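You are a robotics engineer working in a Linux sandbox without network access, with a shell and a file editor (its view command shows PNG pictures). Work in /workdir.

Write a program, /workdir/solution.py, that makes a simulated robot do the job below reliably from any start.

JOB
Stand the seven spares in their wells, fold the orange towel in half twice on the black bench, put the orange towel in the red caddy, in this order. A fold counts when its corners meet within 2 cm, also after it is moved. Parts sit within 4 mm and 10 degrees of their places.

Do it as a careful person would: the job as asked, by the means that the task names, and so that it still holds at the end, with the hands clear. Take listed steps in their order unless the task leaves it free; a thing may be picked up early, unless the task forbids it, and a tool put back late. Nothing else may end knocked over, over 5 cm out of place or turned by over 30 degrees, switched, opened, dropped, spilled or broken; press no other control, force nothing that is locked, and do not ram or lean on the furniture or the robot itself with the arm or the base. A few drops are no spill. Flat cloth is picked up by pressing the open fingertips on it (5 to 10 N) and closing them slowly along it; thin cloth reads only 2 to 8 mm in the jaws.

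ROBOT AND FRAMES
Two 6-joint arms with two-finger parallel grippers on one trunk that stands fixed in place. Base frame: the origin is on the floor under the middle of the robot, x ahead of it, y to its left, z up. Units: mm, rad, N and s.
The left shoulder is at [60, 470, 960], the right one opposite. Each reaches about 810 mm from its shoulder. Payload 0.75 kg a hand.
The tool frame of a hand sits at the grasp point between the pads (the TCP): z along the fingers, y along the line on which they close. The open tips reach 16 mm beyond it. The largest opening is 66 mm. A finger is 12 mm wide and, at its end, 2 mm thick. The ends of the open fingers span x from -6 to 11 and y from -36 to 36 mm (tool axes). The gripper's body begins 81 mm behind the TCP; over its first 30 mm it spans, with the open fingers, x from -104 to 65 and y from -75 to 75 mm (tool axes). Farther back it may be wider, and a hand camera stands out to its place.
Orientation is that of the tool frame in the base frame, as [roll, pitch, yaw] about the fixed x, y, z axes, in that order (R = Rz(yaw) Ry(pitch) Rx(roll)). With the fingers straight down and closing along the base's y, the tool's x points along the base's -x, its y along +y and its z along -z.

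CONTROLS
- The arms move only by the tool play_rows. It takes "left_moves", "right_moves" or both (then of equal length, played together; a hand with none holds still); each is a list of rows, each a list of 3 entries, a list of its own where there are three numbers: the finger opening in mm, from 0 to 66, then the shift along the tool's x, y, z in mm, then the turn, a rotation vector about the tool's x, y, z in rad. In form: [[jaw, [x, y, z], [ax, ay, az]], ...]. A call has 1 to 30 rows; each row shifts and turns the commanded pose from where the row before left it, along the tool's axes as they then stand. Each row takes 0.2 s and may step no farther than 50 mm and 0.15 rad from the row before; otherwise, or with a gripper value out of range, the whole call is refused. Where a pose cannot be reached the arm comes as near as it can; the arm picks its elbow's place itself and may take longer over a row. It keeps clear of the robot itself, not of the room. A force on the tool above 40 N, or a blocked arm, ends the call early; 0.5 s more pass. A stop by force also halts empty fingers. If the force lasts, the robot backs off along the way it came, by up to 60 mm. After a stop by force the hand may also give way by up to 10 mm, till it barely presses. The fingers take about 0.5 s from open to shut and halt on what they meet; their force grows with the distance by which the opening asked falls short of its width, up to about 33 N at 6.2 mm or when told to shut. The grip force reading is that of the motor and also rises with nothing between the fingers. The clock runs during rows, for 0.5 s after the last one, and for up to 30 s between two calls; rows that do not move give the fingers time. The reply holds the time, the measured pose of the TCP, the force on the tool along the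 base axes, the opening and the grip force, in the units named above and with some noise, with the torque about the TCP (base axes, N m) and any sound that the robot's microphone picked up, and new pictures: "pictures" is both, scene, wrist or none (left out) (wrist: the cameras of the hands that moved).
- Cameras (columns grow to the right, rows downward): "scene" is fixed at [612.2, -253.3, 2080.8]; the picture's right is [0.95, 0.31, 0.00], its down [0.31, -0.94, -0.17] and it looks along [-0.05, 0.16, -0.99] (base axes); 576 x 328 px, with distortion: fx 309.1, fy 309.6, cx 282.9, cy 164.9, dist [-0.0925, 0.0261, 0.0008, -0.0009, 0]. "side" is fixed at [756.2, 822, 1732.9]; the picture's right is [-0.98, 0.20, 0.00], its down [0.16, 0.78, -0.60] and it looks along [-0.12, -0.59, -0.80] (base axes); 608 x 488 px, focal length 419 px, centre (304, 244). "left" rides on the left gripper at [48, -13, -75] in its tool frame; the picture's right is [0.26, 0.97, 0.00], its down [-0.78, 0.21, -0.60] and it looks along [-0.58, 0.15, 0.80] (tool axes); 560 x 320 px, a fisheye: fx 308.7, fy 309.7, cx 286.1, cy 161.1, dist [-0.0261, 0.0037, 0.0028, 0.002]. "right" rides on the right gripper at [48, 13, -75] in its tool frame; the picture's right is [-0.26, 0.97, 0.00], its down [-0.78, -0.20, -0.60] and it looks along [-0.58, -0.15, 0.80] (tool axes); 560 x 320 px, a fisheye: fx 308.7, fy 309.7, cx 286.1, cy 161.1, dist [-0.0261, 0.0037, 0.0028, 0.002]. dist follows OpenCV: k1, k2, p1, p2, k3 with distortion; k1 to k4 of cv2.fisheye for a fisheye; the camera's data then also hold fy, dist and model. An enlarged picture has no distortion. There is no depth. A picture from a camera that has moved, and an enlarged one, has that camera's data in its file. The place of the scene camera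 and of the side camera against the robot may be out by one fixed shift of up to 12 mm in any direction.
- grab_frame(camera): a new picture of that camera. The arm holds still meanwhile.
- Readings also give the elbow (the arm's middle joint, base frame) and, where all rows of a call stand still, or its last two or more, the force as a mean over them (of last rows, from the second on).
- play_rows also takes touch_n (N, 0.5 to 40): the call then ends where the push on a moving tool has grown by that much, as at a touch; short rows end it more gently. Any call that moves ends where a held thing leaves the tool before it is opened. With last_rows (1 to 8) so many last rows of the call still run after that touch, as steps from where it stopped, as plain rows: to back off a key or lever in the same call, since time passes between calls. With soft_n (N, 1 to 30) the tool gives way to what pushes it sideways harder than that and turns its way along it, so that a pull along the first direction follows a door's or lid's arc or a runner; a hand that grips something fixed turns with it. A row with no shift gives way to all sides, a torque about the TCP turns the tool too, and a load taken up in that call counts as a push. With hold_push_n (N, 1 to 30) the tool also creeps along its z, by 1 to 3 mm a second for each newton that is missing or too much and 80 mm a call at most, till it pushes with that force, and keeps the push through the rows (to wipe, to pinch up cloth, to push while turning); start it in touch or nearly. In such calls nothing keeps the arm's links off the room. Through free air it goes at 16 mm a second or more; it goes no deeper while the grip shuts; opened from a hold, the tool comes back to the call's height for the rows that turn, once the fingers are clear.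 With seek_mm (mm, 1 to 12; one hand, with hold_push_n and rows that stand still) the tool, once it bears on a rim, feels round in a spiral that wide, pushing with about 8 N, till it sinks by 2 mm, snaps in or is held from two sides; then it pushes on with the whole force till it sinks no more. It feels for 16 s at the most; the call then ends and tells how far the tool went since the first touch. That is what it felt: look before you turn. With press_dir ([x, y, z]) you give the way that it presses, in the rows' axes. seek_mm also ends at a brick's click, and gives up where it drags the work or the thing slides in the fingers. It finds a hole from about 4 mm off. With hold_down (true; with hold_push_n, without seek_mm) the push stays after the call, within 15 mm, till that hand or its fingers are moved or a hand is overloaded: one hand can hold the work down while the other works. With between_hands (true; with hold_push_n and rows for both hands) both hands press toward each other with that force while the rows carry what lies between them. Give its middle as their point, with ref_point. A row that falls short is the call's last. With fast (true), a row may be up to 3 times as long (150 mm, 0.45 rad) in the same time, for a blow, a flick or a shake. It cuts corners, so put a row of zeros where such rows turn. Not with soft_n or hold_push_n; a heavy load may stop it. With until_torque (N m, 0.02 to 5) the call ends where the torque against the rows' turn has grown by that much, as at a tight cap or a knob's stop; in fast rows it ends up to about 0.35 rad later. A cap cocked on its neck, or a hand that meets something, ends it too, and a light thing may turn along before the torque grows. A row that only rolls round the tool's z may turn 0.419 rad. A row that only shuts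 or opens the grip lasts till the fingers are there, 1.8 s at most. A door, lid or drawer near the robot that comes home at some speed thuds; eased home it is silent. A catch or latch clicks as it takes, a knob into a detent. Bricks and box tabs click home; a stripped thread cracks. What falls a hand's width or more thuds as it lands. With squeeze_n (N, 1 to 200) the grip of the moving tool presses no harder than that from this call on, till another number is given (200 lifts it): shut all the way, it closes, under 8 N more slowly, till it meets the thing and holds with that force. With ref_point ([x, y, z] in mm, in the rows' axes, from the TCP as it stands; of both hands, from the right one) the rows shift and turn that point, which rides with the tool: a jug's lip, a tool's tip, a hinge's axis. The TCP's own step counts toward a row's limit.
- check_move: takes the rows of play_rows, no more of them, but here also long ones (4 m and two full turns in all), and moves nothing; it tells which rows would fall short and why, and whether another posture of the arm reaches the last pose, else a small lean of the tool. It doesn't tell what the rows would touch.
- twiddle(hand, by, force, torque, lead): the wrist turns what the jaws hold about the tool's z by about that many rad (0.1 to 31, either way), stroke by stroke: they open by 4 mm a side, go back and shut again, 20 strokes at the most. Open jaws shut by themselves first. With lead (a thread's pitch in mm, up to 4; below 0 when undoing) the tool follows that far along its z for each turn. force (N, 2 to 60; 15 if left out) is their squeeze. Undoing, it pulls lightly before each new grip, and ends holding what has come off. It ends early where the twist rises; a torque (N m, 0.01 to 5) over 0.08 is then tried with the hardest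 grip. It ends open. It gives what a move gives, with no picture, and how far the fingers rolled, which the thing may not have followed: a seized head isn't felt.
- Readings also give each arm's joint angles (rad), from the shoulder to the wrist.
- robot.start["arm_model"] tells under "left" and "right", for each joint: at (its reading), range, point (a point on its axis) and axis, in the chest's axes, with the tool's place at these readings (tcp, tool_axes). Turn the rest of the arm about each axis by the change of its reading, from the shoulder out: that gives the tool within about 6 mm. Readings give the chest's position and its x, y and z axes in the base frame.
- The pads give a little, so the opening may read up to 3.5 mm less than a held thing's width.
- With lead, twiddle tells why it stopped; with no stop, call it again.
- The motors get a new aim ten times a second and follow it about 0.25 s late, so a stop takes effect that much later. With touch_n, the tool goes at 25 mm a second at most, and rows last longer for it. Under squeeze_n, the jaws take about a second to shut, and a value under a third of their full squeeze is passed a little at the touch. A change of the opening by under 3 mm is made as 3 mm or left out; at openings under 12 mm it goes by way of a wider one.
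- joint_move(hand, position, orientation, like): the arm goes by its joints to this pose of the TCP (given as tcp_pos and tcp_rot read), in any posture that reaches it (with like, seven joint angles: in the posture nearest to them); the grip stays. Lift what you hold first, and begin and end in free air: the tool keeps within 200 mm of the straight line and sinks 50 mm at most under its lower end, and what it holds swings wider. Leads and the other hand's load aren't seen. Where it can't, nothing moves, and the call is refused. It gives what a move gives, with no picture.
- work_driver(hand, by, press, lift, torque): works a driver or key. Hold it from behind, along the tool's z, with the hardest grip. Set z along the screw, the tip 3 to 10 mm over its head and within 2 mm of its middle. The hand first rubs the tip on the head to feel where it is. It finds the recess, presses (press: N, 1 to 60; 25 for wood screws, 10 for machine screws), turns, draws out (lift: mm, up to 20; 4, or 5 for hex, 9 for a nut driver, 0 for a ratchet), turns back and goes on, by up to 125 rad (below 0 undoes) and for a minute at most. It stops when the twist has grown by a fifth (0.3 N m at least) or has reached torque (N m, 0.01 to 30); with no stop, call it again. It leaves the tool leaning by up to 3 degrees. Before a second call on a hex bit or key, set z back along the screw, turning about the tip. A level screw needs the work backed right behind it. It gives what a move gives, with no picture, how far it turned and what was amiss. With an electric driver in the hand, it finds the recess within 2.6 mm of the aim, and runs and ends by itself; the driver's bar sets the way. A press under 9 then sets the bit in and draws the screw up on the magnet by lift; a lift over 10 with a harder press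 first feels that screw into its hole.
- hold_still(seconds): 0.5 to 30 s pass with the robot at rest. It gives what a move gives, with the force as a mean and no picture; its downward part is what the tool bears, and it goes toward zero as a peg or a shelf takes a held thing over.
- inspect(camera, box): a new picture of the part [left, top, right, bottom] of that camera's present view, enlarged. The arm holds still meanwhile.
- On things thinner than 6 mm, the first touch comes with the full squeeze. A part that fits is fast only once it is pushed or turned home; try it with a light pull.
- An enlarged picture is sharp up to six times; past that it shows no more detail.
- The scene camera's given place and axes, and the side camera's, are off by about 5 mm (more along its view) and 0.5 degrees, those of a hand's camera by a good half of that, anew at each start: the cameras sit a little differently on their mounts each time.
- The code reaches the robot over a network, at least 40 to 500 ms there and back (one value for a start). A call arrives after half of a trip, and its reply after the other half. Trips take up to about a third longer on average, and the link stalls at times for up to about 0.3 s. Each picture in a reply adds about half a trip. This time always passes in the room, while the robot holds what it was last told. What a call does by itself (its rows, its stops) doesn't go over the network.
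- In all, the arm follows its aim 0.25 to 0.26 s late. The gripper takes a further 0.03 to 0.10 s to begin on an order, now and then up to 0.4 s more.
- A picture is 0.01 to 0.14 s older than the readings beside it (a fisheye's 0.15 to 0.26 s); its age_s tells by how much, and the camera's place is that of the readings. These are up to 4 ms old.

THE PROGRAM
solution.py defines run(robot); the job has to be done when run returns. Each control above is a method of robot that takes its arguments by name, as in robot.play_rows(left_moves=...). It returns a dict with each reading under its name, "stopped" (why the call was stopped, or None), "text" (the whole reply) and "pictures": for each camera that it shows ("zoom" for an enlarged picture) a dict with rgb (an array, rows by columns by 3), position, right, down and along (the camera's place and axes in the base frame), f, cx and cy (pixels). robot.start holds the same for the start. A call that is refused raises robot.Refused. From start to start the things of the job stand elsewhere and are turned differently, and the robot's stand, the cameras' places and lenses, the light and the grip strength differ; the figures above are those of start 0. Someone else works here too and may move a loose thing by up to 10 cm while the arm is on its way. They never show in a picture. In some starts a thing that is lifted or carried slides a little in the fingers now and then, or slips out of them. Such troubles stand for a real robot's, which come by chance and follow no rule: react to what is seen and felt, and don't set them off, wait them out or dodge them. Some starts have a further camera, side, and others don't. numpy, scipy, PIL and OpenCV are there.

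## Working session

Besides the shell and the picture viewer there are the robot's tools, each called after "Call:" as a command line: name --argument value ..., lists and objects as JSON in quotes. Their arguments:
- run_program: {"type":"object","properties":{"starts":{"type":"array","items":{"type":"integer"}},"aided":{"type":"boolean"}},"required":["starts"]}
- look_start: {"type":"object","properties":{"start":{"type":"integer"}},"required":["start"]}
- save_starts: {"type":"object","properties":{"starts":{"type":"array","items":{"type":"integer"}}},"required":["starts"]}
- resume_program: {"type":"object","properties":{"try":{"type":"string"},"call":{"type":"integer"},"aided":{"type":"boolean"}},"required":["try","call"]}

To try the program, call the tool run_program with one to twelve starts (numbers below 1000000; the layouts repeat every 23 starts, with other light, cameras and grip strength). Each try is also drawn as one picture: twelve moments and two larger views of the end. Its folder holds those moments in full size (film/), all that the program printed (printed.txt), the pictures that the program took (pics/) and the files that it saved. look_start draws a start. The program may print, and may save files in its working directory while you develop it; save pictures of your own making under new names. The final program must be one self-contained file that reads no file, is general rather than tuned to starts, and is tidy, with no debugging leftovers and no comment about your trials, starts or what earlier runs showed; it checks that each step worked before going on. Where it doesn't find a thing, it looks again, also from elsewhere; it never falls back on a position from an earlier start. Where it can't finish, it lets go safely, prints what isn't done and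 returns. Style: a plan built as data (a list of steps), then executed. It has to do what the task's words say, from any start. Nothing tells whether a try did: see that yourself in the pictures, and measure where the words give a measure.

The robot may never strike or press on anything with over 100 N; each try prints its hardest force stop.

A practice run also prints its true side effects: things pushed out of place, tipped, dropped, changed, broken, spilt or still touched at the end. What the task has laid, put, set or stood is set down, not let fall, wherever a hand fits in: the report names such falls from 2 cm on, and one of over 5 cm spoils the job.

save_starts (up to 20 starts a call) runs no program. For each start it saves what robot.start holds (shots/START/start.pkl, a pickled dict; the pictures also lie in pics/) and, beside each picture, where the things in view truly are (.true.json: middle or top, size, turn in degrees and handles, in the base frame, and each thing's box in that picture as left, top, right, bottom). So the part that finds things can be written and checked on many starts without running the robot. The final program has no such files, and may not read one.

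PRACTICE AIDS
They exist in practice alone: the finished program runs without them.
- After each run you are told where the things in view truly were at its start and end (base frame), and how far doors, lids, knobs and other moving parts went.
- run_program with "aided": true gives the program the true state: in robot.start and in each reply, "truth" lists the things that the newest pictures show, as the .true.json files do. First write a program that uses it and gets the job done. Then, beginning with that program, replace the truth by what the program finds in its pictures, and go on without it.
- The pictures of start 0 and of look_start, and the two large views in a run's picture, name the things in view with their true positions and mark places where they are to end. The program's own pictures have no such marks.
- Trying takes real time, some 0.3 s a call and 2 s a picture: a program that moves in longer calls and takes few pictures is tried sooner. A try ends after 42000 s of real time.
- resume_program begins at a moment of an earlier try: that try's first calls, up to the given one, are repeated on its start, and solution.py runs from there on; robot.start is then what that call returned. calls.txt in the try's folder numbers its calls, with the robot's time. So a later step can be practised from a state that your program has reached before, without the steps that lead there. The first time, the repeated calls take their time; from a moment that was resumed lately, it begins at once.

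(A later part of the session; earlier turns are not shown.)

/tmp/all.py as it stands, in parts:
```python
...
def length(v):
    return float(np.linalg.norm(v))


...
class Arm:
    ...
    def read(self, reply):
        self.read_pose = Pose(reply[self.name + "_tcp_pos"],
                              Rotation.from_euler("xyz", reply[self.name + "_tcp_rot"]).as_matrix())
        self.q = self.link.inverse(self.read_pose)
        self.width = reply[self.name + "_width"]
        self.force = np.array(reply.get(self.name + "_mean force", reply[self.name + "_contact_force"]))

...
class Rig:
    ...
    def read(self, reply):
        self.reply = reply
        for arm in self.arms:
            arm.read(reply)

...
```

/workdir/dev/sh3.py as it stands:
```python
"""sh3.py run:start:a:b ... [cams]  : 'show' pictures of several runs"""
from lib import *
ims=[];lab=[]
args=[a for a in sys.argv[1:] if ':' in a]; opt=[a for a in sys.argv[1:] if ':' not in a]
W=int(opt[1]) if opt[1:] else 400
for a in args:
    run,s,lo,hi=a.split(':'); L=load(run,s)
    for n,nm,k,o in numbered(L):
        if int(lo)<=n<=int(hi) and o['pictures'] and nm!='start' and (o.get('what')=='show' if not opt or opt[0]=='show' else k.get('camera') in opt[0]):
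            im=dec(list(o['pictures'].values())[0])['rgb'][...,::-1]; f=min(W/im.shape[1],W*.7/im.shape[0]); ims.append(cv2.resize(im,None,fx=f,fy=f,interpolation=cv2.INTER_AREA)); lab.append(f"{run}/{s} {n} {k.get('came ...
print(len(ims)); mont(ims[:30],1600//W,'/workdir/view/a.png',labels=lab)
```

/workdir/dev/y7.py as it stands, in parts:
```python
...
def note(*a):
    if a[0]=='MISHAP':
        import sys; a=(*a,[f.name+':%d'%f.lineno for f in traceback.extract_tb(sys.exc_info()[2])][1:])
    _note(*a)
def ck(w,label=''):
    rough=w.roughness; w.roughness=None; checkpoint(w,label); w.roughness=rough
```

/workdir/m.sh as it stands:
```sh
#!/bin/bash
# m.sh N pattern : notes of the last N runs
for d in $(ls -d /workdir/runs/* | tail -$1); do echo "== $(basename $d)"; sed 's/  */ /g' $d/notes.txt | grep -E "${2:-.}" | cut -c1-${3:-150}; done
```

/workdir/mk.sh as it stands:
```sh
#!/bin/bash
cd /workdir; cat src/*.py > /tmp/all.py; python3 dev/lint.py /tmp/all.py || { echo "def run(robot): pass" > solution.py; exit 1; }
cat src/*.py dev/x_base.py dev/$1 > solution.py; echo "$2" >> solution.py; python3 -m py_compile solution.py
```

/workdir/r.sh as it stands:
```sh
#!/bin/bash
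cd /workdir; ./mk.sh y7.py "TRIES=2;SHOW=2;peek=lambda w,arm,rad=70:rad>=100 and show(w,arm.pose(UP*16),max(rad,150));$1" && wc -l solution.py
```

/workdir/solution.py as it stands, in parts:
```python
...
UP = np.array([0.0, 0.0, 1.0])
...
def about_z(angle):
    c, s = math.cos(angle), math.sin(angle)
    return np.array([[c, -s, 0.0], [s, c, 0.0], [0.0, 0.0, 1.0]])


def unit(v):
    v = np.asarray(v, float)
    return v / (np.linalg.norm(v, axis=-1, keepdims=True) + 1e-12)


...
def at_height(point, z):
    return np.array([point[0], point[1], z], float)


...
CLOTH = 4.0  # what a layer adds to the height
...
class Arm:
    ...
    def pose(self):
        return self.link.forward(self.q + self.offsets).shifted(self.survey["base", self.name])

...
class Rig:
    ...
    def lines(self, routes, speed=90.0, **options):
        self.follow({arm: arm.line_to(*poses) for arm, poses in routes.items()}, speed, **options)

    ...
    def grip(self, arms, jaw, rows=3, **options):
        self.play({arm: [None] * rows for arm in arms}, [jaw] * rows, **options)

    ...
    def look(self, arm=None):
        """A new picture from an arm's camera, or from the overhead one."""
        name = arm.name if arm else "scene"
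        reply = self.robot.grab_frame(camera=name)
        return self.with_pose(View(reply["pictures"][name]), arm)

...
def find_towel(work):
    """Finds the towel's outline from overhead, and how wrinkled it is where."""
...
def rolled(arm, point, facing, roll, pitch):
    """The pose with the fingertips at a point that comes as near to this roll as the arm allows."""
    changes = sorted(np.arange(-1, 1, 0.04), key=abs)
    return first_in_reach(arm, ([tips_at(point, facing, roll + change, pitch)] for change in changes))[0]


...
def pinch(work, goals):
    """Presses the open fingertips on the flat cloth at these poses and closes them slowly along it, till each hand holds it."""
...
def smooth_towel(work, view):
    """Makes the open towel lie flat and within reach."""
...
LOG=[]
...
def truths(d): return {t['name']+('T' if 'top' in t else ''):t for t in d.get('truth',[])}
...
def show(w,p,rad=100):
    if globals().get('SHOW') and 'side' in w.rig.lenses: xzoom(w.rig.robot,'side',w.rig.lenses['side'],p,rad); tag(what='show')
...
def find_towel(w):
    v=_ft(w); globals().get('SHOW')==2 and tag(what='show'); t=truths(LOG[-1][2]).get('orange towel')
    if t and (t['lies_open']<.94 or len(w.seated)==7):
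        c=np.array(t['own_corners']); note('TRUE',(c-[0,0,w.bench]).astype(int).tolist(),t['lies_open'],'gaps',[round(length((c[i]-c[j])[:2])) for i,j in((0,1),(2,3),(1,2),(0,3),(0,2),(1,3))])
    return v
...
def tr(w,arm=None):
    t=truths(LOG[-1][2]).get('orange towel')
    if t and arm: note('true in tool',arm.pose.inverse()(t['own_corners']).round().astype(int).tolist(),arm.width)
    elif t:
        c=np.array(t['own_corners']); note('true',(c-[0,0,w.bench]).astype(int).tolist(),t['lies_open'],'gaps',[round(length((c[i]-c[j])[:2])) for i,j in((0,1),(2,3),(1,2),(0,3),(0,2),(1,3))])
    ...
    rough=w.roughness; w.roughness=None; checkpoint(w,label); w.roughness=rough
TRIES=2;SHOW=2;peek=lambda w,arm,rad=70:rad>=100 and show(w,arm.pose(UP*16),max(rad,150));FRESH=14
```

```bash
cd /workdir && ./m.sh 1 "." 220 | grep -v "\] caddy" | tail -22; ./r.sh "FRESH=14"
```

```text
== 129_start322
[9] towel [ 399.1 -193.4 639.8 -184.2 615.7 216. 384.4 202.1] 398.28 [240.9 231.8] 644.00
[9] TRUE ((409 -197 11) (621 -186 13) (600 210 11) (384 199 11)) 0.90 gaps (212 216 397 397 450 452)
[37] CHECKPOINT 37 fresh
[37] STEP fold the towel in half along its length
[39] towel [ 389.9 -200.3 629.2 -192.4 606.1 206.9 374.5 194.8] 397.69 [239.4 231.9] 556.00
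[39] TRUE ((409 -197 1) (621 -186 3) (600 210 1) (384 199 1)) 0.90 gaps (212 216 397 397 450 452)
[39] end scene [385.6 195.4 601.2 206.7] [11.1 0.6 -4.9 -0.2]
[39] end scene [ 405.8 -199.7 619.6 -192.7] [15.9 0.6 -9.6 -0.3]
[39] spread 0 True
[39] reach right 6 -0.19
[39] MISHAP fold the towel in half along its length the towel is out of the right arm's reach (fold_along:2599 smooth_towel:2572 smooth_ends:2513 slide_cloth:2358 first_in_reach:2278)
[43] towel [ 390. -200.1 628.8 -192.5 606.2 206.7 374.6 194.6] 397.40 [239. 232.] 548.00
[43] TRUE ((409 -197 1) (621 -186 3) (600 210 1) (384 199 1)) 0.90 gaps (212 216 397 397 450 452)
[43] end scene [385.5 195.1 600.7 206.5] [11. 0.5 -5.5 -0.2]
[43] end scene [ 405.8 -199.6 619.5 -192.8] [15.8 0.4 -9.3 -0.3]
[43] spread 0 True
[43] reach right 6 -0.19
[43] MISHAP fold the towel in half along its length the towel is out of the right arm's reach (fold_along:2599 smooth_towel:2572 smooth_ends:2513 slide_cloth:2358 first_in_reach:2278)
[43] UNFINISHED it went wrong 2 times
2962 solution.py
```

Call:
resume_program --try "125_start319" --call 583 --aided true

```text
start 319: the program ran to its end; ended at 1080 s after 30 calls; force stops 0; side effects: none; picture: runs/130_start319/film.png
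truly, at the start (base frame, mm): grease pot middle [174.0, 768.0, 771.0], turned 134.0 degrees; small descaler bottle middle [496.0, 524.0, 768.0], turned -125.0 degrees; yellow thermostat carton middle [438.0, 799.0, 782.0], turned 130.0 degrees; drain valve middle [264.0, 616.0, 762.0], turned -61.0 degrees; anode rod middle [121.0, 651.0, 795.0], turned -59.0 degrees; sealant stick middle [-4.0, 658.0, 783.0], turned -68.0 degrees; blue lamp carton middle [363.0, 843.0, 774.0], turned 133.0 degrees; orange towel middle [403.0, 452.0, 751.0], its own corners [[461.0, 223.0, 750.0], [633.0, 408.0, 752.0], [341.0, 678.0, 750.0], [175.0, 499.0, 750.0]], 97% lying open; black bench top [533.0, 503.0, 747.0], turned -47.0 degrees; red caddy top [704.0, 121.0, 751.0], turned -47.0 degrees; red caddy middle [680.0, 147.0, 762.0], turned -47.0 degrees
truly, at the end (base frame, mm): grease pot middle [706.0, 323.0, 775.0], turned 11.0 degrees; small descaler bottle middle [664.0, 287.0, 793.0], turned 63.0 degrees; yellow thermostat carton middle [629.0, 254.0, 786.0], turned 132.0 degrees; drain valve middle [594.0, 224.0, 779.0], turned -154.0 degrees; anode rod middle [561.0, 195.0, 799.0], turned -136.0 degrees; sealant stick middle [529.0, 166.0, 787.0], turned -162.0 degrees; blue lamp carton middle [495.0, 137.0, 778.0], turned 134.0 degrees; orange towel middle [374.0, 515.0, 760.0], its own corners [[391.0, 403.0, 750.0], [400.0, 412.0, 750.0], [396.0, 411.0, 769.0], [399.0, 403.0, 764.0]], 26% lying open; black bench top [533.0, 503.0, 747.0], turned -47.0 degrees; red caddy top [699.0, 121.0, 751.0], turned -48.0 degrees
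While trying to put the towel in the caddy: the towel is out of the left arm's reach
While trying to put the towel in the caddy: the towel is out of the left arm's reach
UNFINISHED put the towel in the caddy it went wrong 2 times
```

```bash
cd /workdir && ./m.sh 1 "." 220 | grep -v "\] caddy" | tail -14
```

```text
== 130_start319
[9] towel [399.7 413.7 495.8 496.8 362.5 643.4 261.6 556.7] 198.47 [127. 132.8] 648.00
[9] TRUE ((391 403 3) (400 412 3) (396 411 22) (399 403 17)) 0.26 gaps (13 9 4 8 9 9)
[23] CHECKPOINT 23 fresh
[23] STEP put the towel in the caddy
[26] towel [395.1 400.3 490.6 484.2 356.4 629.8 256.3 542.8] 198.46 [127.1 132.5] 596.00
[26] TRUE ((391 403 2) (400 412 2) (396 411 21) (399 403 16)) 0.26 gaps (13 9 4 8 9 9)
[26] reach left 48 -0.74
[26] MISHAP put the towel in the caddy the towel is out of the left arm's reach (stow_towel:2706 stowing_route:2691 rolled:2285 first_in_reach:2278)
[30] towel [395. 400.5 491. 484.4 356.4 629.7 256.3 542.7] 198.35 [127.3 132.5] 612.00
[30] TRUE ((391 403 2) (400 412 2) (396 411 21) (399 403 16)) 0.26 gaps (13 9 4 8 9 9)
[30] reach left 48 -0.74
[30] MISHAP put the towel in the caddy the towel is out of the left arm's reach (stow_towel:2706 stowing_route:2691 rolled:2285 first_in_reach:2278)
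[30] UNFINISHED it went wrong 2 times
```

```bash
cd /workdir && for s in 44 136 159 274 1056 1148; do echo == $s; sed -n '/STEP fold the towel in half along/,/STEP square/p' runs/119_start$s/notes.txt | grep -E "TRUE|imbalance|MISHAP" | sed 's/  */ /g; s/.*)) //' | cut -c1-70 | uniq | tr '\n' ';'; echo; grep -B1 "STEP fold the towel in half along" runs/119_start$s/notes.txt | head -1; done; python3 dev/sh3.py 119:159:0:999 show 320
```

```text
== 44
0.97 gaps (252 243 400 400 471 469);1.00 gaps (258 259 400 395 472 476);[337] imbalance -0.21;0.62 gaps (254 16 372 392 406 365);[358] imbalance -2.26;0.47 gaps (39 19 365 386 402 349);0.47 gaps (7 22 376 385 379 382);0.29 gaps (12 22 19 26 8 30);
[301] CHECKPOINT 301 28s
== 136
0.97 gaps (252 243 400 400 471 469);1.00 gaps (257 260 398 395 472 475);[459] imbalance -2.84;0.63 gaps (256 9 357 388 382 366);[480] imbalance -1.23;0.44 gaps (9 13 358 359 359 359);0.49 gaps (18 30 345 367 337 375);0.28 gaps (20 22 13 25 9 12);
[424] CHECKPOINT 424 27s
== 159
0.97 gaps (252 243 400 400 471 469);0.99 gaps (259 259 400 393 471 475);[347] imbalance -0.66;0.61 gaps (254 3 360 388 387 363);[369] imbalance 8.56;0.45 gaps (21 7 350 369 371 348);0.51 gaps (6 22 376 394 372 397);0.28 gaps (24 28 17 33 7 19);
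[311] CHECKPOINT 311 31s
== 274
0.97 gaps (252 243 400 400 471 469);1.00 gaps (260 260 400 396 474 476);[353] imbalance 0.93;0.62 gaps (255 30 365 389 408 365);[374] imbalance 1.97;0.42 gaps (22 28 366 369 386 350);0.52 gaps (12 10 398 398 393 403);0.27 gaps (19 22 14 26 5 18);
[320] CHECKPOINT 320 27s
== 1056
0.97 gaps (252 243 400 400 471 469);1.00 gaps (260 260 400 395 474 475);[383] imbalance 1.62;0.63 gaps (255 14 373 391 404 367);[404] imbalance 3.25;0.41 gaps (20 23 368 368 386 350);0.51 gaps (6 1 396 396 396 396);0.27 gaps (9 17 7 16 4 11);
[348] CHECKPOINT 348 30s
== 1148
0.97 gaps (252 243 400 400 471 469);1.00 gaps (260 260 399 395 473 475);[355] imbalance 2.02;0.61 gaps (254 17 343 390 381 359);[376] imbalance 3.72;0.42 gaps (24 21 339 361 359 342);0.50 gaps (19 20 382 395 400 377);0.28 gaps (20 16 6 10 17 15);
[319] CHECKPOINT 319 30s
46
```

View /workdir/view/a.png

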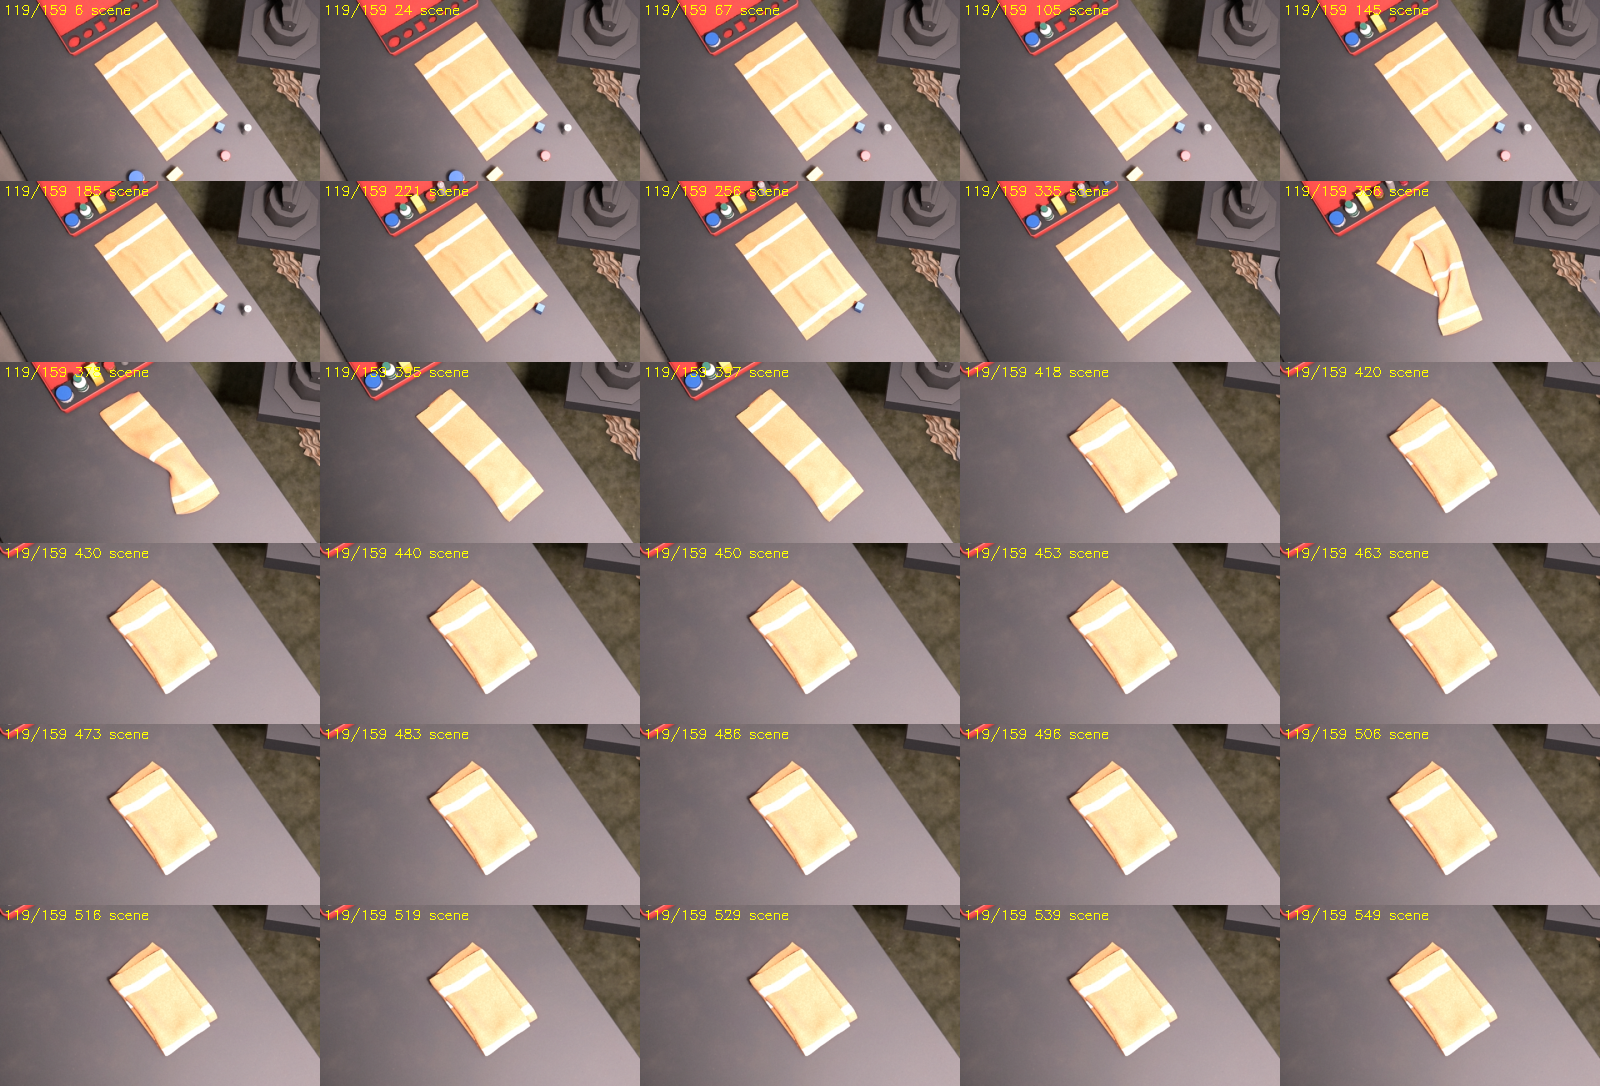

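```bash
cd /workdir && for d in $(ls -d runs/* | awk -F'[/_]' '!s[$2]++' | sed -n '92,124p'); do echo "$(basename $d) $(tail -1 $d/solution.py | sed 's/TRIES=2;//; s/peek=lambda[^;]*;//' | cut -c1-190) $(grep -h VARIANT $d/notes.txt 2>/dev/null | cut -c1-60)"; done
```

```text
106_start274 TRIES=1;SHOW=2;RESUME=('098_start274',309,11);UPTO=14;FIRST=0;LEEWAY=5;LAY_FIRST_END=((-60,-40,160,0),(10,-70,80,.5),(70,-85,14,1),(100,-85,8,1));LAY_SECOND_END=((-110,-10,170,0),(-35,-55,80 
107_start274 SHOW=2;RESUME=('106_start274',373,12);EXP='expS';STROKES=[(1,1,24,70,0),(-1,1,24,50,0),(1,1,24,50,20),(-1,1,24,50,0)] 
108_start274 SHOW=2;RESUME=('106_start274',373,12);EXP='expS';STROKES=[(1,1,24,40,20),(-1,1,24,50,0),(1,1,24,50,20),(-1,1,24,50,0)] 
109_start274 SHOW=2;RESUME=('106_start274',373,12);EXP='expS';STROKES=[];LEEWAY=5 
110_start274 SHOW=2;RESUME=('106_start274',373,12);EXP='expT';FROM_FOLD=28;ROUTE=[(10,0,70,.7),(90,30,70,.7),(105,75,12,.8)];LEEWAY=5 
111_start274 SHOW=2;RESUME=('098_start274',309,11);UPTO=14;LAY_FIRST_END=((-65,20,150,0),(5,10,80,.5),(70,5,14,1),(90,7,8,1));LAY_SECOND_END=((-80,35,155,0),(-10,0,80,.5),(55,-25,14,1),(90,-30,8,1)) 
112_start274 SHOW=2;RESUME=('111_start274',389,12) 
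113_start1056 SHOW=2;show=lambda *a:0 
114_start274 def run(robot): pass 
115_start274 SHOW=2;RESUME=('098_start274',309,11);UPTO=13 
116_start136 SHOW=2;RESUME=('113_start136',401,12) 
117_start136 SHOW=2;RESUME=('113_start136',401,12);MORE=.12;FOLD_INSET=46 
118_start136 SHOW=2;RESUME=('113_start136',401,12);MORE=.04;FOLD_INSET=48 
119_start1056 TRIES=8;SHOW=2;show=lambda *a:0 
120_start159 SHOW=2;RESUME=('119_start159',378,11);UPTO=12;PULL=((0,-10,70,.7),(-90,-40,260,.3),(-240,-45,395,.1),(-250,-45,350,.2),(-150,-45,220,.5),(-20,-45,80,.7),(70,-35,12,.8),(120,-35,25,.6),(120,- 
121_start159 SHOW=2;TRIES=1;RESUME=('119_start159',378,11);UPTO=12;PULL=((10,-10,70,.7),(15,-25,170,.6),(75,-25,70,.7),(95,-15,12,.8),(145,-15,25,.6),(145,-15,130,.2)) 
122_start159 SHOW=2;TRIES=1;RESUME=('119_start159',378,11);UPTO=13;PULL=((15,0,25,.75),(70,-15,25,.75),(95,-15,12,.8),(145,-15,25,.6),(145,-15,130,.2)) 
123_start159 SHOW=2;TRIES=1;RESUME=('119_start159',378,11);UPTO=13;PULL=((10,-15,70,.7),(10,-65,160,.6),(65,-55,75,.7),(88,5,12,.8),(138,5,25,.6),(138,5,130,.2)) 
124_start300     print("The job is done.") 
125_start312     print("The job is done.") 
126_start322 SHOW=2;FRESH=11 
127_start322 SHOW=2;FRESH=11 
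128_start319 SHOW=2;FRESH=14 
129_start322 SHOW=2;FRESH=11 
130_start319 SHOW=2;FRESH=14 
```

```bash
cd /workdir && for d in $(ls -d runs/* | awk -F'[/_]' '!s[$2]++ && $2>=98 && $2<=105'); do echo "$(basename $d) $(tail -1 $d/solution.py | sed 's/TRIES=2;//; s/peek=lambda[^;]*;//' | cut -c1-200)"; done; python3 dev/sh3.py 99:274:0:999 100:274:0:999 show 266
```

```text
098_start1079 TRIES=6;SHOW=1;UPTO=11
099_start274 SHOW=1;RESUME=('098_start274',309,11);EXP='expC';MODE='along';INSET=10;ROUTE=[(40,70,0),(130,115,0.1),(210,70,0.3),(255,20,0.5)]
100_start274 SHOW=1;RESUME=('098_start274',309,11);EXP='expF';R1=[(0,35,150,0),(45,25,90,.3),(110,20,14,.6),(130,22,8,.6)];R2=[(0,35,150,0),(45,5,90,.3),(110,-20,14,.6),(140,-25,8,.6)]
101_start274 SHOW=1;RESUME=('098_start274',309,11);EXP='expF';R1=[(-45,35,150,0),(25,25,80,.3),(90,20,14,.6),(110,22,8,.6)];R2=[(-45,35,150,0),(25,5,80,.3),(90,-20,14,.6),(120,-25,8,.6)]
102_start274 SHOW=1;RESUME=('098_start274',309,11);EXP='expF';R1=[(-80,-40,160,0),(-5,-70,80,.3),(55,-85,14,.6),(95,-85,8,.6)];R2=[(-80,10,170,0),(0,-35,80,.3),(60,-55,14,.6),(140,-70,8,.6)]
103_start274 TRIES=3;SHOW=2;RESUME=('098_start274',309,11);UPTO=14
104_start274 TRIES=1;SHOW=2;RESUME=('098_start274',309,11);UPTO=14;FIRST=0;LEEWAY=3;LAY_FIRST_END=((-165,-15,160,0),(-90,-40,80,.5),(-22,-50,14,1),(0,-50,8,1));LAY_SECOND_END=((-165,10,170,0),(-85,-30,80,.5),(-22,
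105_start274 TRIES=1;SHOW=2;RESUME=('098_start274',309,11);UPTO=14;FIRST=0;LEEWAY=3;LAY_FIRST_END=((-20,-45,155,0),(45,-35,80,.5),(90,-20,14,1),(105,-15,8,1));LAY_SECOND_END=((-130,55,165,0),(-55,-5,80,.5),(10,-40
11
```

View /workdir/view/a.png

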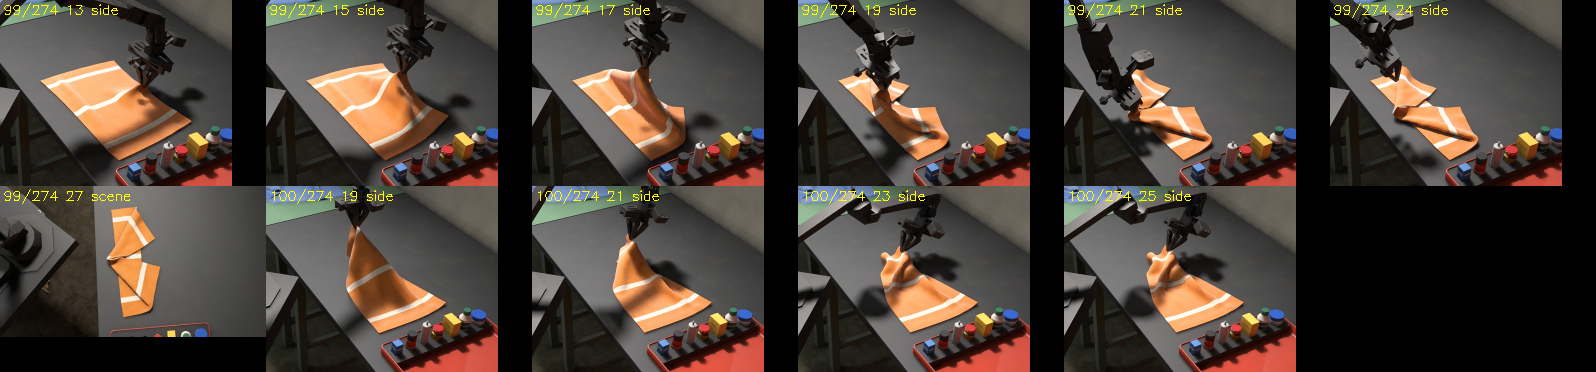

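```bash
cd /workdir && cat > dev/z1.py <<'E'
def snap(w,rad=290):
    show(w,w.towel.middle+40*UP,rad); tr(w)
def tc(w):
    """true corners in the program's frame, in the outline's order"""
    w.rig.look(); c=np.array(truths(LOG[-1][2])['orange towel']['own_corners'],float); c[:,2]=w.bench
    if not hasattr(w,'g'): w.g=w.towel.corners.mean(0)-c.mean(0)
    return c+w.g
def expSmooth(w):
    smooth_towel(w,find_towel(w)); tc(w); ck(w,'smooth'); expK(w)
def flip(w,which):
    rig=w.rig; arm=w.arms[0]; c=tc(w); along=unit(c[3]-c[0]); across=np.cross(along,UP)
    if which=='M':
        edge,goal,out,facing=c[1:3].mean(0),c[[0,3]].mean(0),across,along; f0=facing; sign=1
    else:
        far,near,sign=(c[2],c[3],-1) if which=='L' else (c[1],c[0],1)
        s=w.towel.spots; bis=unit(at_height(s[np.linalg.norm((s-far)[:,:2],axis=1)<45].mean(0)-far,0))
        f0=about_z(-sign*math.pi/4)@bis; out=sign*np.cross(f0,UP); facing=sign*along
        edge,goal=far+FROM_END*f0,near+FROM_END*facing
        note('turned',math.degrees(math.asin(np.cross(facing,f0)[2])))
    hold=edge-INSET*out
    pinch(w,{arm:rolled(arm,hold+CLOTH*UP,f0,0,0)})
    for part,h,o in ARC:
        k=min(part*1.5,1); f=unit((1-k)*f0+k*facing)
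        p=edge+(goal-edge)*part+h*UP-o*facing*(which!='M')
        rig.lines({arm:[rolled(arm,p,f,0,0)]},70.,touching=True)
        if part in SNAPS: snap(w)
    rig.grip([arm],24.)
    rig.lines({arm:[rolled(arm,p-25*across+12*UP,f,0,0),rolled(arm,p-25*across+130*UP,f,0,0)]})
    find_towel(w); ck(w,which)
def expK(w):
    find_towel(w)
    for which in ORDER: flip(w,which)
FROM_END,INSET=18,12
ARC=[(.15,60,0),(.5,110,0),(.8,60,0),(.93,18,0)]; SNAPS=(.5,.93)
E
cat > z.sh <<'E'
#!/bin/bash
cd /workdir; cat dev/y7.py dev/z1.py > dev/zz.py; ./mk.sh zz.py "TRIES=2;SHOW=2;peek=lambda w,arm,rad=70:rad>=100 and show(w,arm.pose(UP*16),max(rad,150));$1" && wc -l solution.py
E
cat > w.sh <<'E'
#!/bin/bash
# w.sh N pattern width : notes and shown pictures of the last N runs
cd /workdir; a=""; for d in $(ls -d runs/* | sort | tail -$1); do n=$(basename $d | cut -d_ -f1); a="$a $n:${d##*start}:0:999"; echo "== $n"; grep -E "${2:-TRUE|MISHAP|turned|pinched|CHECK|Error|reach}" $d/notes.txt | sed 's/  */ /g' | cut -c1-130; done; python3 dev/sh3.py $a show ${3:-266}
E
chmod +x z.sh w.sh; ./z.sh "RESUME=('098_start274',309,11);EXP='expSmooth';ORDER='LR'"
```

```text
2996 solution.py
```

Call:
resume_program --try "098_start274" --call 309 --aided true

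```text
start 274: the program ran to its end; ended at 703 s after 67 calls; force stops 0; side effects: none; picture: runs/131_start274/film.png
truly, at the start (base frame, mm): grease pot middle [592.0, -853.0, 771.0], turned -93.0 degrees; small descaler bottle middle [698.0, -532.0, 789.0], turned -75.0 degrees; yellow thermostat carton middle [566.0, -739.0, 782.0], turned -38.0 degrees; drain valve middle [485.0, -598.0, 775.0], turned -102.0 degrees; anode rod middle [396.0, -545.0, 796.0], turned -165.0 degrees; sealant stick middle [651.0, -728.0, 783.0], turned -132.0 degrees; blue lamp carton middle [400.0, -626.0, 775.0], turned 73.0 degrees; orange towel middle [299.0, -833.0, 752.0], its own corners [[68.0, -889.0, 750.0], [250.0, -1063.0, 752.0], [525.0, -773.0, 750.0], [349.0, -605.0, 750.0]], 97% lying open; black bench top [370.0, -971.0, 747.0], turned -138.0 degrees; red caddy top [-14.0, -1137.0, 751.0], turned -138.0 degrees; red caddy middle [13.0, -1113.0, 762.0], turned -138.0 degrees
truly, at the end (base frame, mm): grease pot middle [187.0, -1141.0, 775.0], turned -157.0 degrees; small descaler bottle middle [152.0, -1103.0, 793.0], turned -154.0 degrees; yellow thermostat carton middle [120.0, -1067.0, 786.0], turned -139.0 degrees; drain valve middle [88.0, -1033.0, 779.0], turned -167.0 degrees; anode rod middle [58.0, -999.0, 800.0], turned 132.0 degrees; sealant stick middle [29.0, -967.0, 787.0], turned 179.0 degrees; blue lamp carton middle [0.0, -934.0, 779.0], turned 44.0 degrees; orange towel middle [251.0, -789.0, 754.0], its own corners [[68.0, -885.0, 750.0], [88.0, -877.0, 757.0], [312.0, -598.0, 752.0], [359.0, -611.0, 750.0]], 52% lying open; black bench top [370.0, -971.0, 747.0], turned -138.0 degrees; red caddy top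 [-14.0, -1137.0, 751.0], turned -138.0 degrees
```

```bash
cd /workdir && ./w.sh 1
```

```text
== 131
[313] TRUE ((68 -889 1) (250 -1063 3) (525 -773 1) (349 -605 1)) 0.97 gaps (252 243 400 400 471 469)
[330] TRUE ((63 -880 1) (248 -1061 4) (525 -773 1) (335 -595 1)) 1.00 gaps (259 260 400 394 474 474)
[331] CHECKPOINT 331 smooth
[333] TRUE ((63 -880 1) (248 -1061 4) (525 -773 1) (335 -595 1)) 1.00 gaps (259 260 400 394 474 474)
[334] turned -5.30
[342] pinched (([ 0.9 -5.3 4. ] 4.60))
[355] TRUE ((65 -882 1) (287 -999 3) (337 -608 30) (359 -611 1)) 0.62 gaps (251 22 394 400 386 395)
[355] CHECKPOINT 355 L
[356] turned 38.43
[363] pinched (([5.5 6.5 3.3] 2.60))
[376] TRUE ((68 -885 1) (88 -877 8) (312 -598 3) (359 -611 1)) 0.52 gaps (22 49 358 400 377 380)
[376] CHECKPOINT 376 R
8
```

View /workdir/view/a.png

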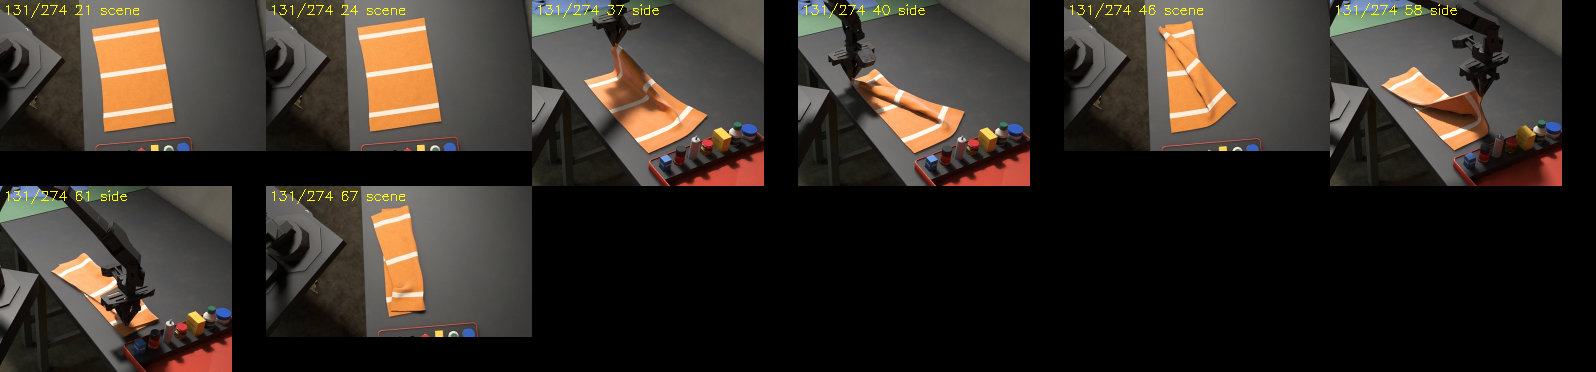

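```bash
cd /workdir && python3 dev/sh3.py 131:274:30:999 show 530
```

```text
6
```

View /workdir/view/a.png

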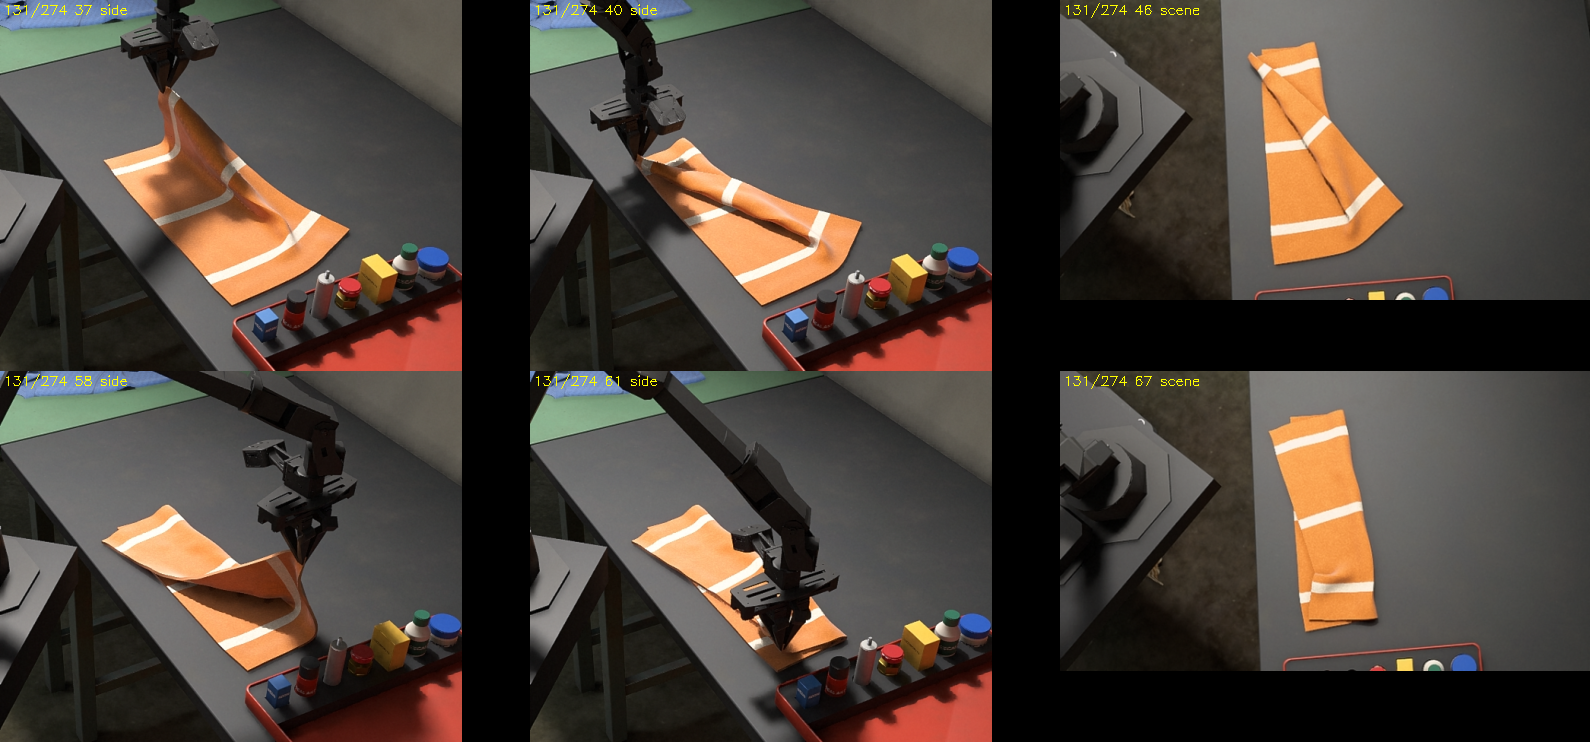

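```bash
cd /workdir && python3 - <<'E'
s=open('dev/z1.py').read()
a=s.index("def flip"); b=s.index("def expK")
s=s[:a]+'''def rel(w):
    c=tc(w); along=unit(c[3]-c[0]); across=np.cross(along,UP); M=np.array([across,along]).T
    note('REL R',(c[1]-c[0])@M,'L',(c[2]-c[3])@M,'len',round(length(c[3]-c[0])),round(length(c[2]-c[1])))
def flip(w,which):
    rig=w.rig; arm=w.arms[0]; c=tc(w); along=unit(c[3]-c[0]); across=np.cross(along,UP)
    far,near,sign=(c[2],c[3],-1) if which=='L' else (c[1],c[0],1)
    s=w.towel.spots; bis=unit(at_height(s[np.linalg.norm((s-far)[:,:2],axis=1)<45].mean(0)-far,0))
    f0=about_z(-sign*math.pi/4)@bis; out=sign*np.cross(f0,UP); facing=sign*along
    note('turned',math.degrees(math.asin(np.cross(facing,f0)[2])),(far-near)@across,(far-near)@facing)
    hold=far+FROM_END*f0-INSET*out
    pinch(w,{arm:rolled(arm,hold+CLOTH*UP,f0,0,0)})
    arc=ARC1 if which==ORDER[0] and len(ORDER)>1 else ARC2
    P=lambda a,i,h,roll,yaw=0: rolled(arm,near+a*across+i*facing+h*UP,about_z(sign*yaw)@facing,sign*roll,0)
    for k,stop in enumerate(arc):
        rig.lines({arm:[P(*stop)]},70.,touching=True)
        if k-len(arc) in SNAPS: snap(w)
    rig.grip([arm],24.); a,i,h,roll=stop[:4]
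    rig.lines({arm:[P(a-30,i,h+12,roll),P(a-30,i,130,0)]})
    find_towel(w); rel(w); ck(w,which)
'''+s[b:]
s=s[:s.index("FROM_END,INSET=")]+'''FROM_END,INSET=18,12
SNAPS=(-1,)
ARC1=[(215,18,55,0),(140,14,90,0),(80,10,55,-.3),(45,8,18,-.5)]
ARC2=[(200,70,60,0,.4),(140,10,90,0),(80,-5,55,-.3),(45,5,18,-.5)]
'''
s=s.replace("def expK(w):\n    find_towel(w)\n","def expK(w):\n")
open('dev/z1.py','w').write(s)
E
echo 0 > dev/counter; ./z.sh "RESUME=('131_start274',331,11);EXP='expK';ORDER='LR';VARIANTS=[{},dict(INSET=0),dict(ORDER='RL',INSET=5)]"
```

```text
2996 solution.py
```

Call:
resume_program --try "131_start274" --call 331 --aided true

```text
start 274: the program ran to its end; ended at 699 s after 42 calls; force stops 0; side effects: none; picture: runs/132_start274/film.png
truly, at the start (base frame, mm): grease pot middle [592.0, -853.0, 771.0], turned -93.0 degrees; small descaler bottle middle [698.0, -532.0, 789.0], turned -75.0 degrees; yellow thermostat carton middle [566.0, -739.0, 782.0], turned -38.0 degrees; drain valve middle [485.0, -598.0, 775.0], turned -102.0 degrees; anode rod middle [396.0, -545.0, 796.0], turned -165.0 degrees; sealant stick middle [651.0, -728.0, 783.0], turned -132.0 degrees; blue lamp carton middle [400.0, -626.0, 775.0], turned 73.0 degrees; orange towel middle [299.0, -833.0, 752.0], its own corners [[68.0, -889.0, 750.0], [250.0, -1063.0, 752.0], [525.0, -773.0, 750.0], [349.0, -605.0, 750.0]], 97% lying open; black bench top [370.0, -971.0, 747.0], turned -138.0 degrees; red caddy top [-14.0, -1137.0, 751.0], turned -138.0 degrees; red caddy middle [13.0, -1113.0, 762.0], turned -138.0 degrees
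truly, at the end (base frame, mm): grease pot middle [187.0, -1141.0, 775.0], turned -157.0 degrees; small descaler bottle middle [152.0, -1103.0, 793.0], turned -154.0 degrees; yellow thermostat carton middle [120.0, -1067.0, 786.0], turned -139.0 degrees; drain valve middle [88.0, -1033.0, 779.0], turned -167.0 degrees; anode rod middle [58.0, -999.0, 800.0], turned 132.0 degrees; sealant stick middle [29.0, -967.0, 787.0], turned 179.0 degrees; blue lamp carton middle [0.0, -934.0, 779.0], turned 44.0 degrees; orange towel middle [260.0, -803.0, 754.0], its own corners [[67.0, -886.0, 750.0], [109.0, -920.0, 756.0], [311.0, -632.0, 759.0], [354.0, -609.0, 750.0]], 57% lying open; black bench top [370.0, -971.0, 747.0], turned -138.0 degrees; red caddy top [-14.0, -1137.0, 751.0], turned -138.0 degrees; red caddy middle [13.0, -1113.0, 762.0], turned -138.0 degrees
", line 1347, in play
    raise Mishap(stopped)
<run_path>.Mishap: the arm did not follow
```

Call:
resume_program --try "131_start274" --call 331 --aided true

```text
start 274: the program ran to its end; ended at 696 s after 38 calls; force stops 0; side effects: none; picture: runs/133_start274/film.png
truly, at the start (base frame, mm): grease pot middle [592.0, -853.0, 771.0], turned -93.0 degrees; small descaler bottle middle [698.0, -532.0, 789.0], turned -75.0 degrees; yellow thermostat carton middle [566.0, -739.0, 782.0], turned -38.0 degrees; drain valve middle [485.0, -598.0, 775.0], turned -102.0 degrees; anode rod middle [396.0, -545.0, 796.0], turned -165.0 degrees; sealant stick middle [651.0, -728.0, 783.0], turned -132.0 degrees; blue lamp carton middle [400.0, -626.0, 775.0], turned 73.0 degrees; orange towel middle [299.0, -833.0, 752.0], its own corners [[68.0, -889.0, 750.0], [250.0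, -1063.0, 752.0], [525.0, -773.0, 750.0], [349.0, -605.0, 750.0]], 97% lying open; black bench top [370.0, -971.0, 747.0], turned -138.0 degrees; red caddy top [-14.0, -1137.0, 751.0], turned -138.0 degrees; red caddy middle [13.0, -1113.0, 762.0], turned -138.0 degrees
truly, at the end (base frame, mm): grease pot middle [187.0, -1141.0, 775.0], turned -157.0 degrees; small descaler bottle middle [152.0, -1103.0, 793.0], turned -154.0 degrees; yellow thermostat carton middle [120.0, -1067.0, 786.0], turned -139.0 degrees; drain valve middle [88.0, -1033.0, 779.0], turned -167.0 degrees; anode rod middle [58.0, -999.0, 800.0], turned 132.0 degrees; sealant stick middle [29.0, -967.0, 787.0], turned 179.0 degrees; blue lamp carton middle [0.0, -934.0, 779.0], turned 44.0 degrees; orange towel middle [266.0, -806.0, 754.0], its own corners [[71.0, -891.0, 750.0], [111.0, -914.0, 756.0], [341.0, -646.0, 759.0], [348.0, -604.0, 750.0]], 60% lying open; black bench top [370.0, -971.0, 747.0], turned -138.0 degrees; red caddy top [-14.0, -1137.0, 751.0], turned -138.0 degrees; red caddy middle [13.0, -1113.0, 762.0], turned -138.0 degrees
", line 1347, in play
    raise Mishap(stopped)
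<run_path>.Mishap: the arm did not follow
```

Call:
resume_program --try "131_start274" --call 331 --aided true

```text
start 274: the program ran to its end; ended at 664 s after 25 calls; force stops 0; side effects: none; picture: runs/134_start274/film.png
truly, at the start (base frame, mm): grease pot middle [592.0, -853.0, 771.0], turned -93.0 degrees; small descaler bottle middle [698.0, -532.0, 789.0], turned -75.0 degrees; yellow thermostat carton middle [566.0, -739.0, 782.0], turned -38.0 degrees; drain valve middle [485.0, -598.0, 775.0], turned -102.0 degrees; anode rod middle [396.0, -545.0, 796.0], turned -165.0 degrees; sealant stick middle [651.0, -728.0, 783.0], turned -132.0 degrees; blue lamp carton middle [400.0, -626.0, 775.0], turned 73.0 degrees; orange towel middle [299.0, -833.0, 752.0], its own corners [[68.0, -889.0, 750.0], [250.0, -1063.0, 752.0], [525.0, -773.0, 750.0], [349.0, -605.0, 750.0]], 97% lying open; black bench top [370.0, -971.0, 747.0], turned -138.0 degrees; red caddy top [-14.0, -1137.0, 751.0], turned -138.0 degrees; red caddy middle [13.0, -1113.0, 762.0], turned -138.0 degrees
truly, at the end (base frame, mm): grease pot middle [187.0, -1141.0, 775.0], turned -157.0 degrees; small descaler bottle middle [152.0, -1103.0, 793.0], turned -154.0 degrees; yellow thermostat carton middle [120.0, -1067.0, 786.0], turned -139.0 degrees; drain valve middle [88.0, -1033.0, 779.0], turned -167.0 degrees; anode rod middle [58.0, -999.0, 800.0], turned 132.0 degrees; sealant stick middle [29.0, -967.0, 787.0], turned 179.0 degrees; blue lamp carton middle [0.0, -934.0, 779.0], turned 44.0 degrees; orange towel middle [298.0, -833.0, 750.0], its own corners [[77.0, -899.0, 750.0], [265.0, -1066.0, 753.0], [524.0, -773.0, 750.0], [335.0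, -595.0, 750.0]], 99% lying open; black bench top [370.0, -971.0, 747.0], turned -138.0 degrees; red caddy top [-14.0, -1137.0, 751.0], turned -138.0 degrees; red caddy middle [13.0, -1113.0, 762.0], turned -138.0 degrees
and has no hold of the towel")
<run_path>.Mishap: the right hand has no hold of the towel
```

```bash
cd /workdir && ./w.sh 3 "REL|MISHAP|turned|pinched|CHECK|Error|reach|Mishap" 400
```

```text
== 132
[332] turned -5.17 260.34 -2.41
[341] pinched (([ 0.8 -2.1 4. ] 4.30))
[354] REL R [240.6 76.4] L [ 5.8 -6.9] len 398 393
[354] CHECKPOINT 354 L
[355] turned 35.14 240.59 76.44
[365] pinched (([9. 3. 2.5] 7.00))
 raise Mishap(stopped)
<run_path>.Mishap: the arm did not follow
== 133
[332] turned -5.17 260.34 -2.41
[340] pinched (([ 1. -0.3 3.1] 8.60))
[353] REL R [239.5 68.5] L [28.3 -3.8] len 396 386
[353] CHECKPOINT 353 L
[354] turned 38.00 239.46 68.48
[361] pinched (([6.8 8.2 2. ] 8.20))
 raise Mishap(stopped)
<run_path>.Mishap: the arm did not follow
== 134
[332] turned 2.01 258.80 -3.21
[342] pinched (([ 4.5 -8.2 4.9] 0.00))
[349] pinched (([ 2.7 -3.6 3.5] 1.90))
[355] pinched (([ 3.8 -1.2 3.3] 0.00))
 raise Mishap(f"the {arm.name} hand has no hold of the towel")
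<run_path>.Mishap: the right hand has no hold of the towel
6
```

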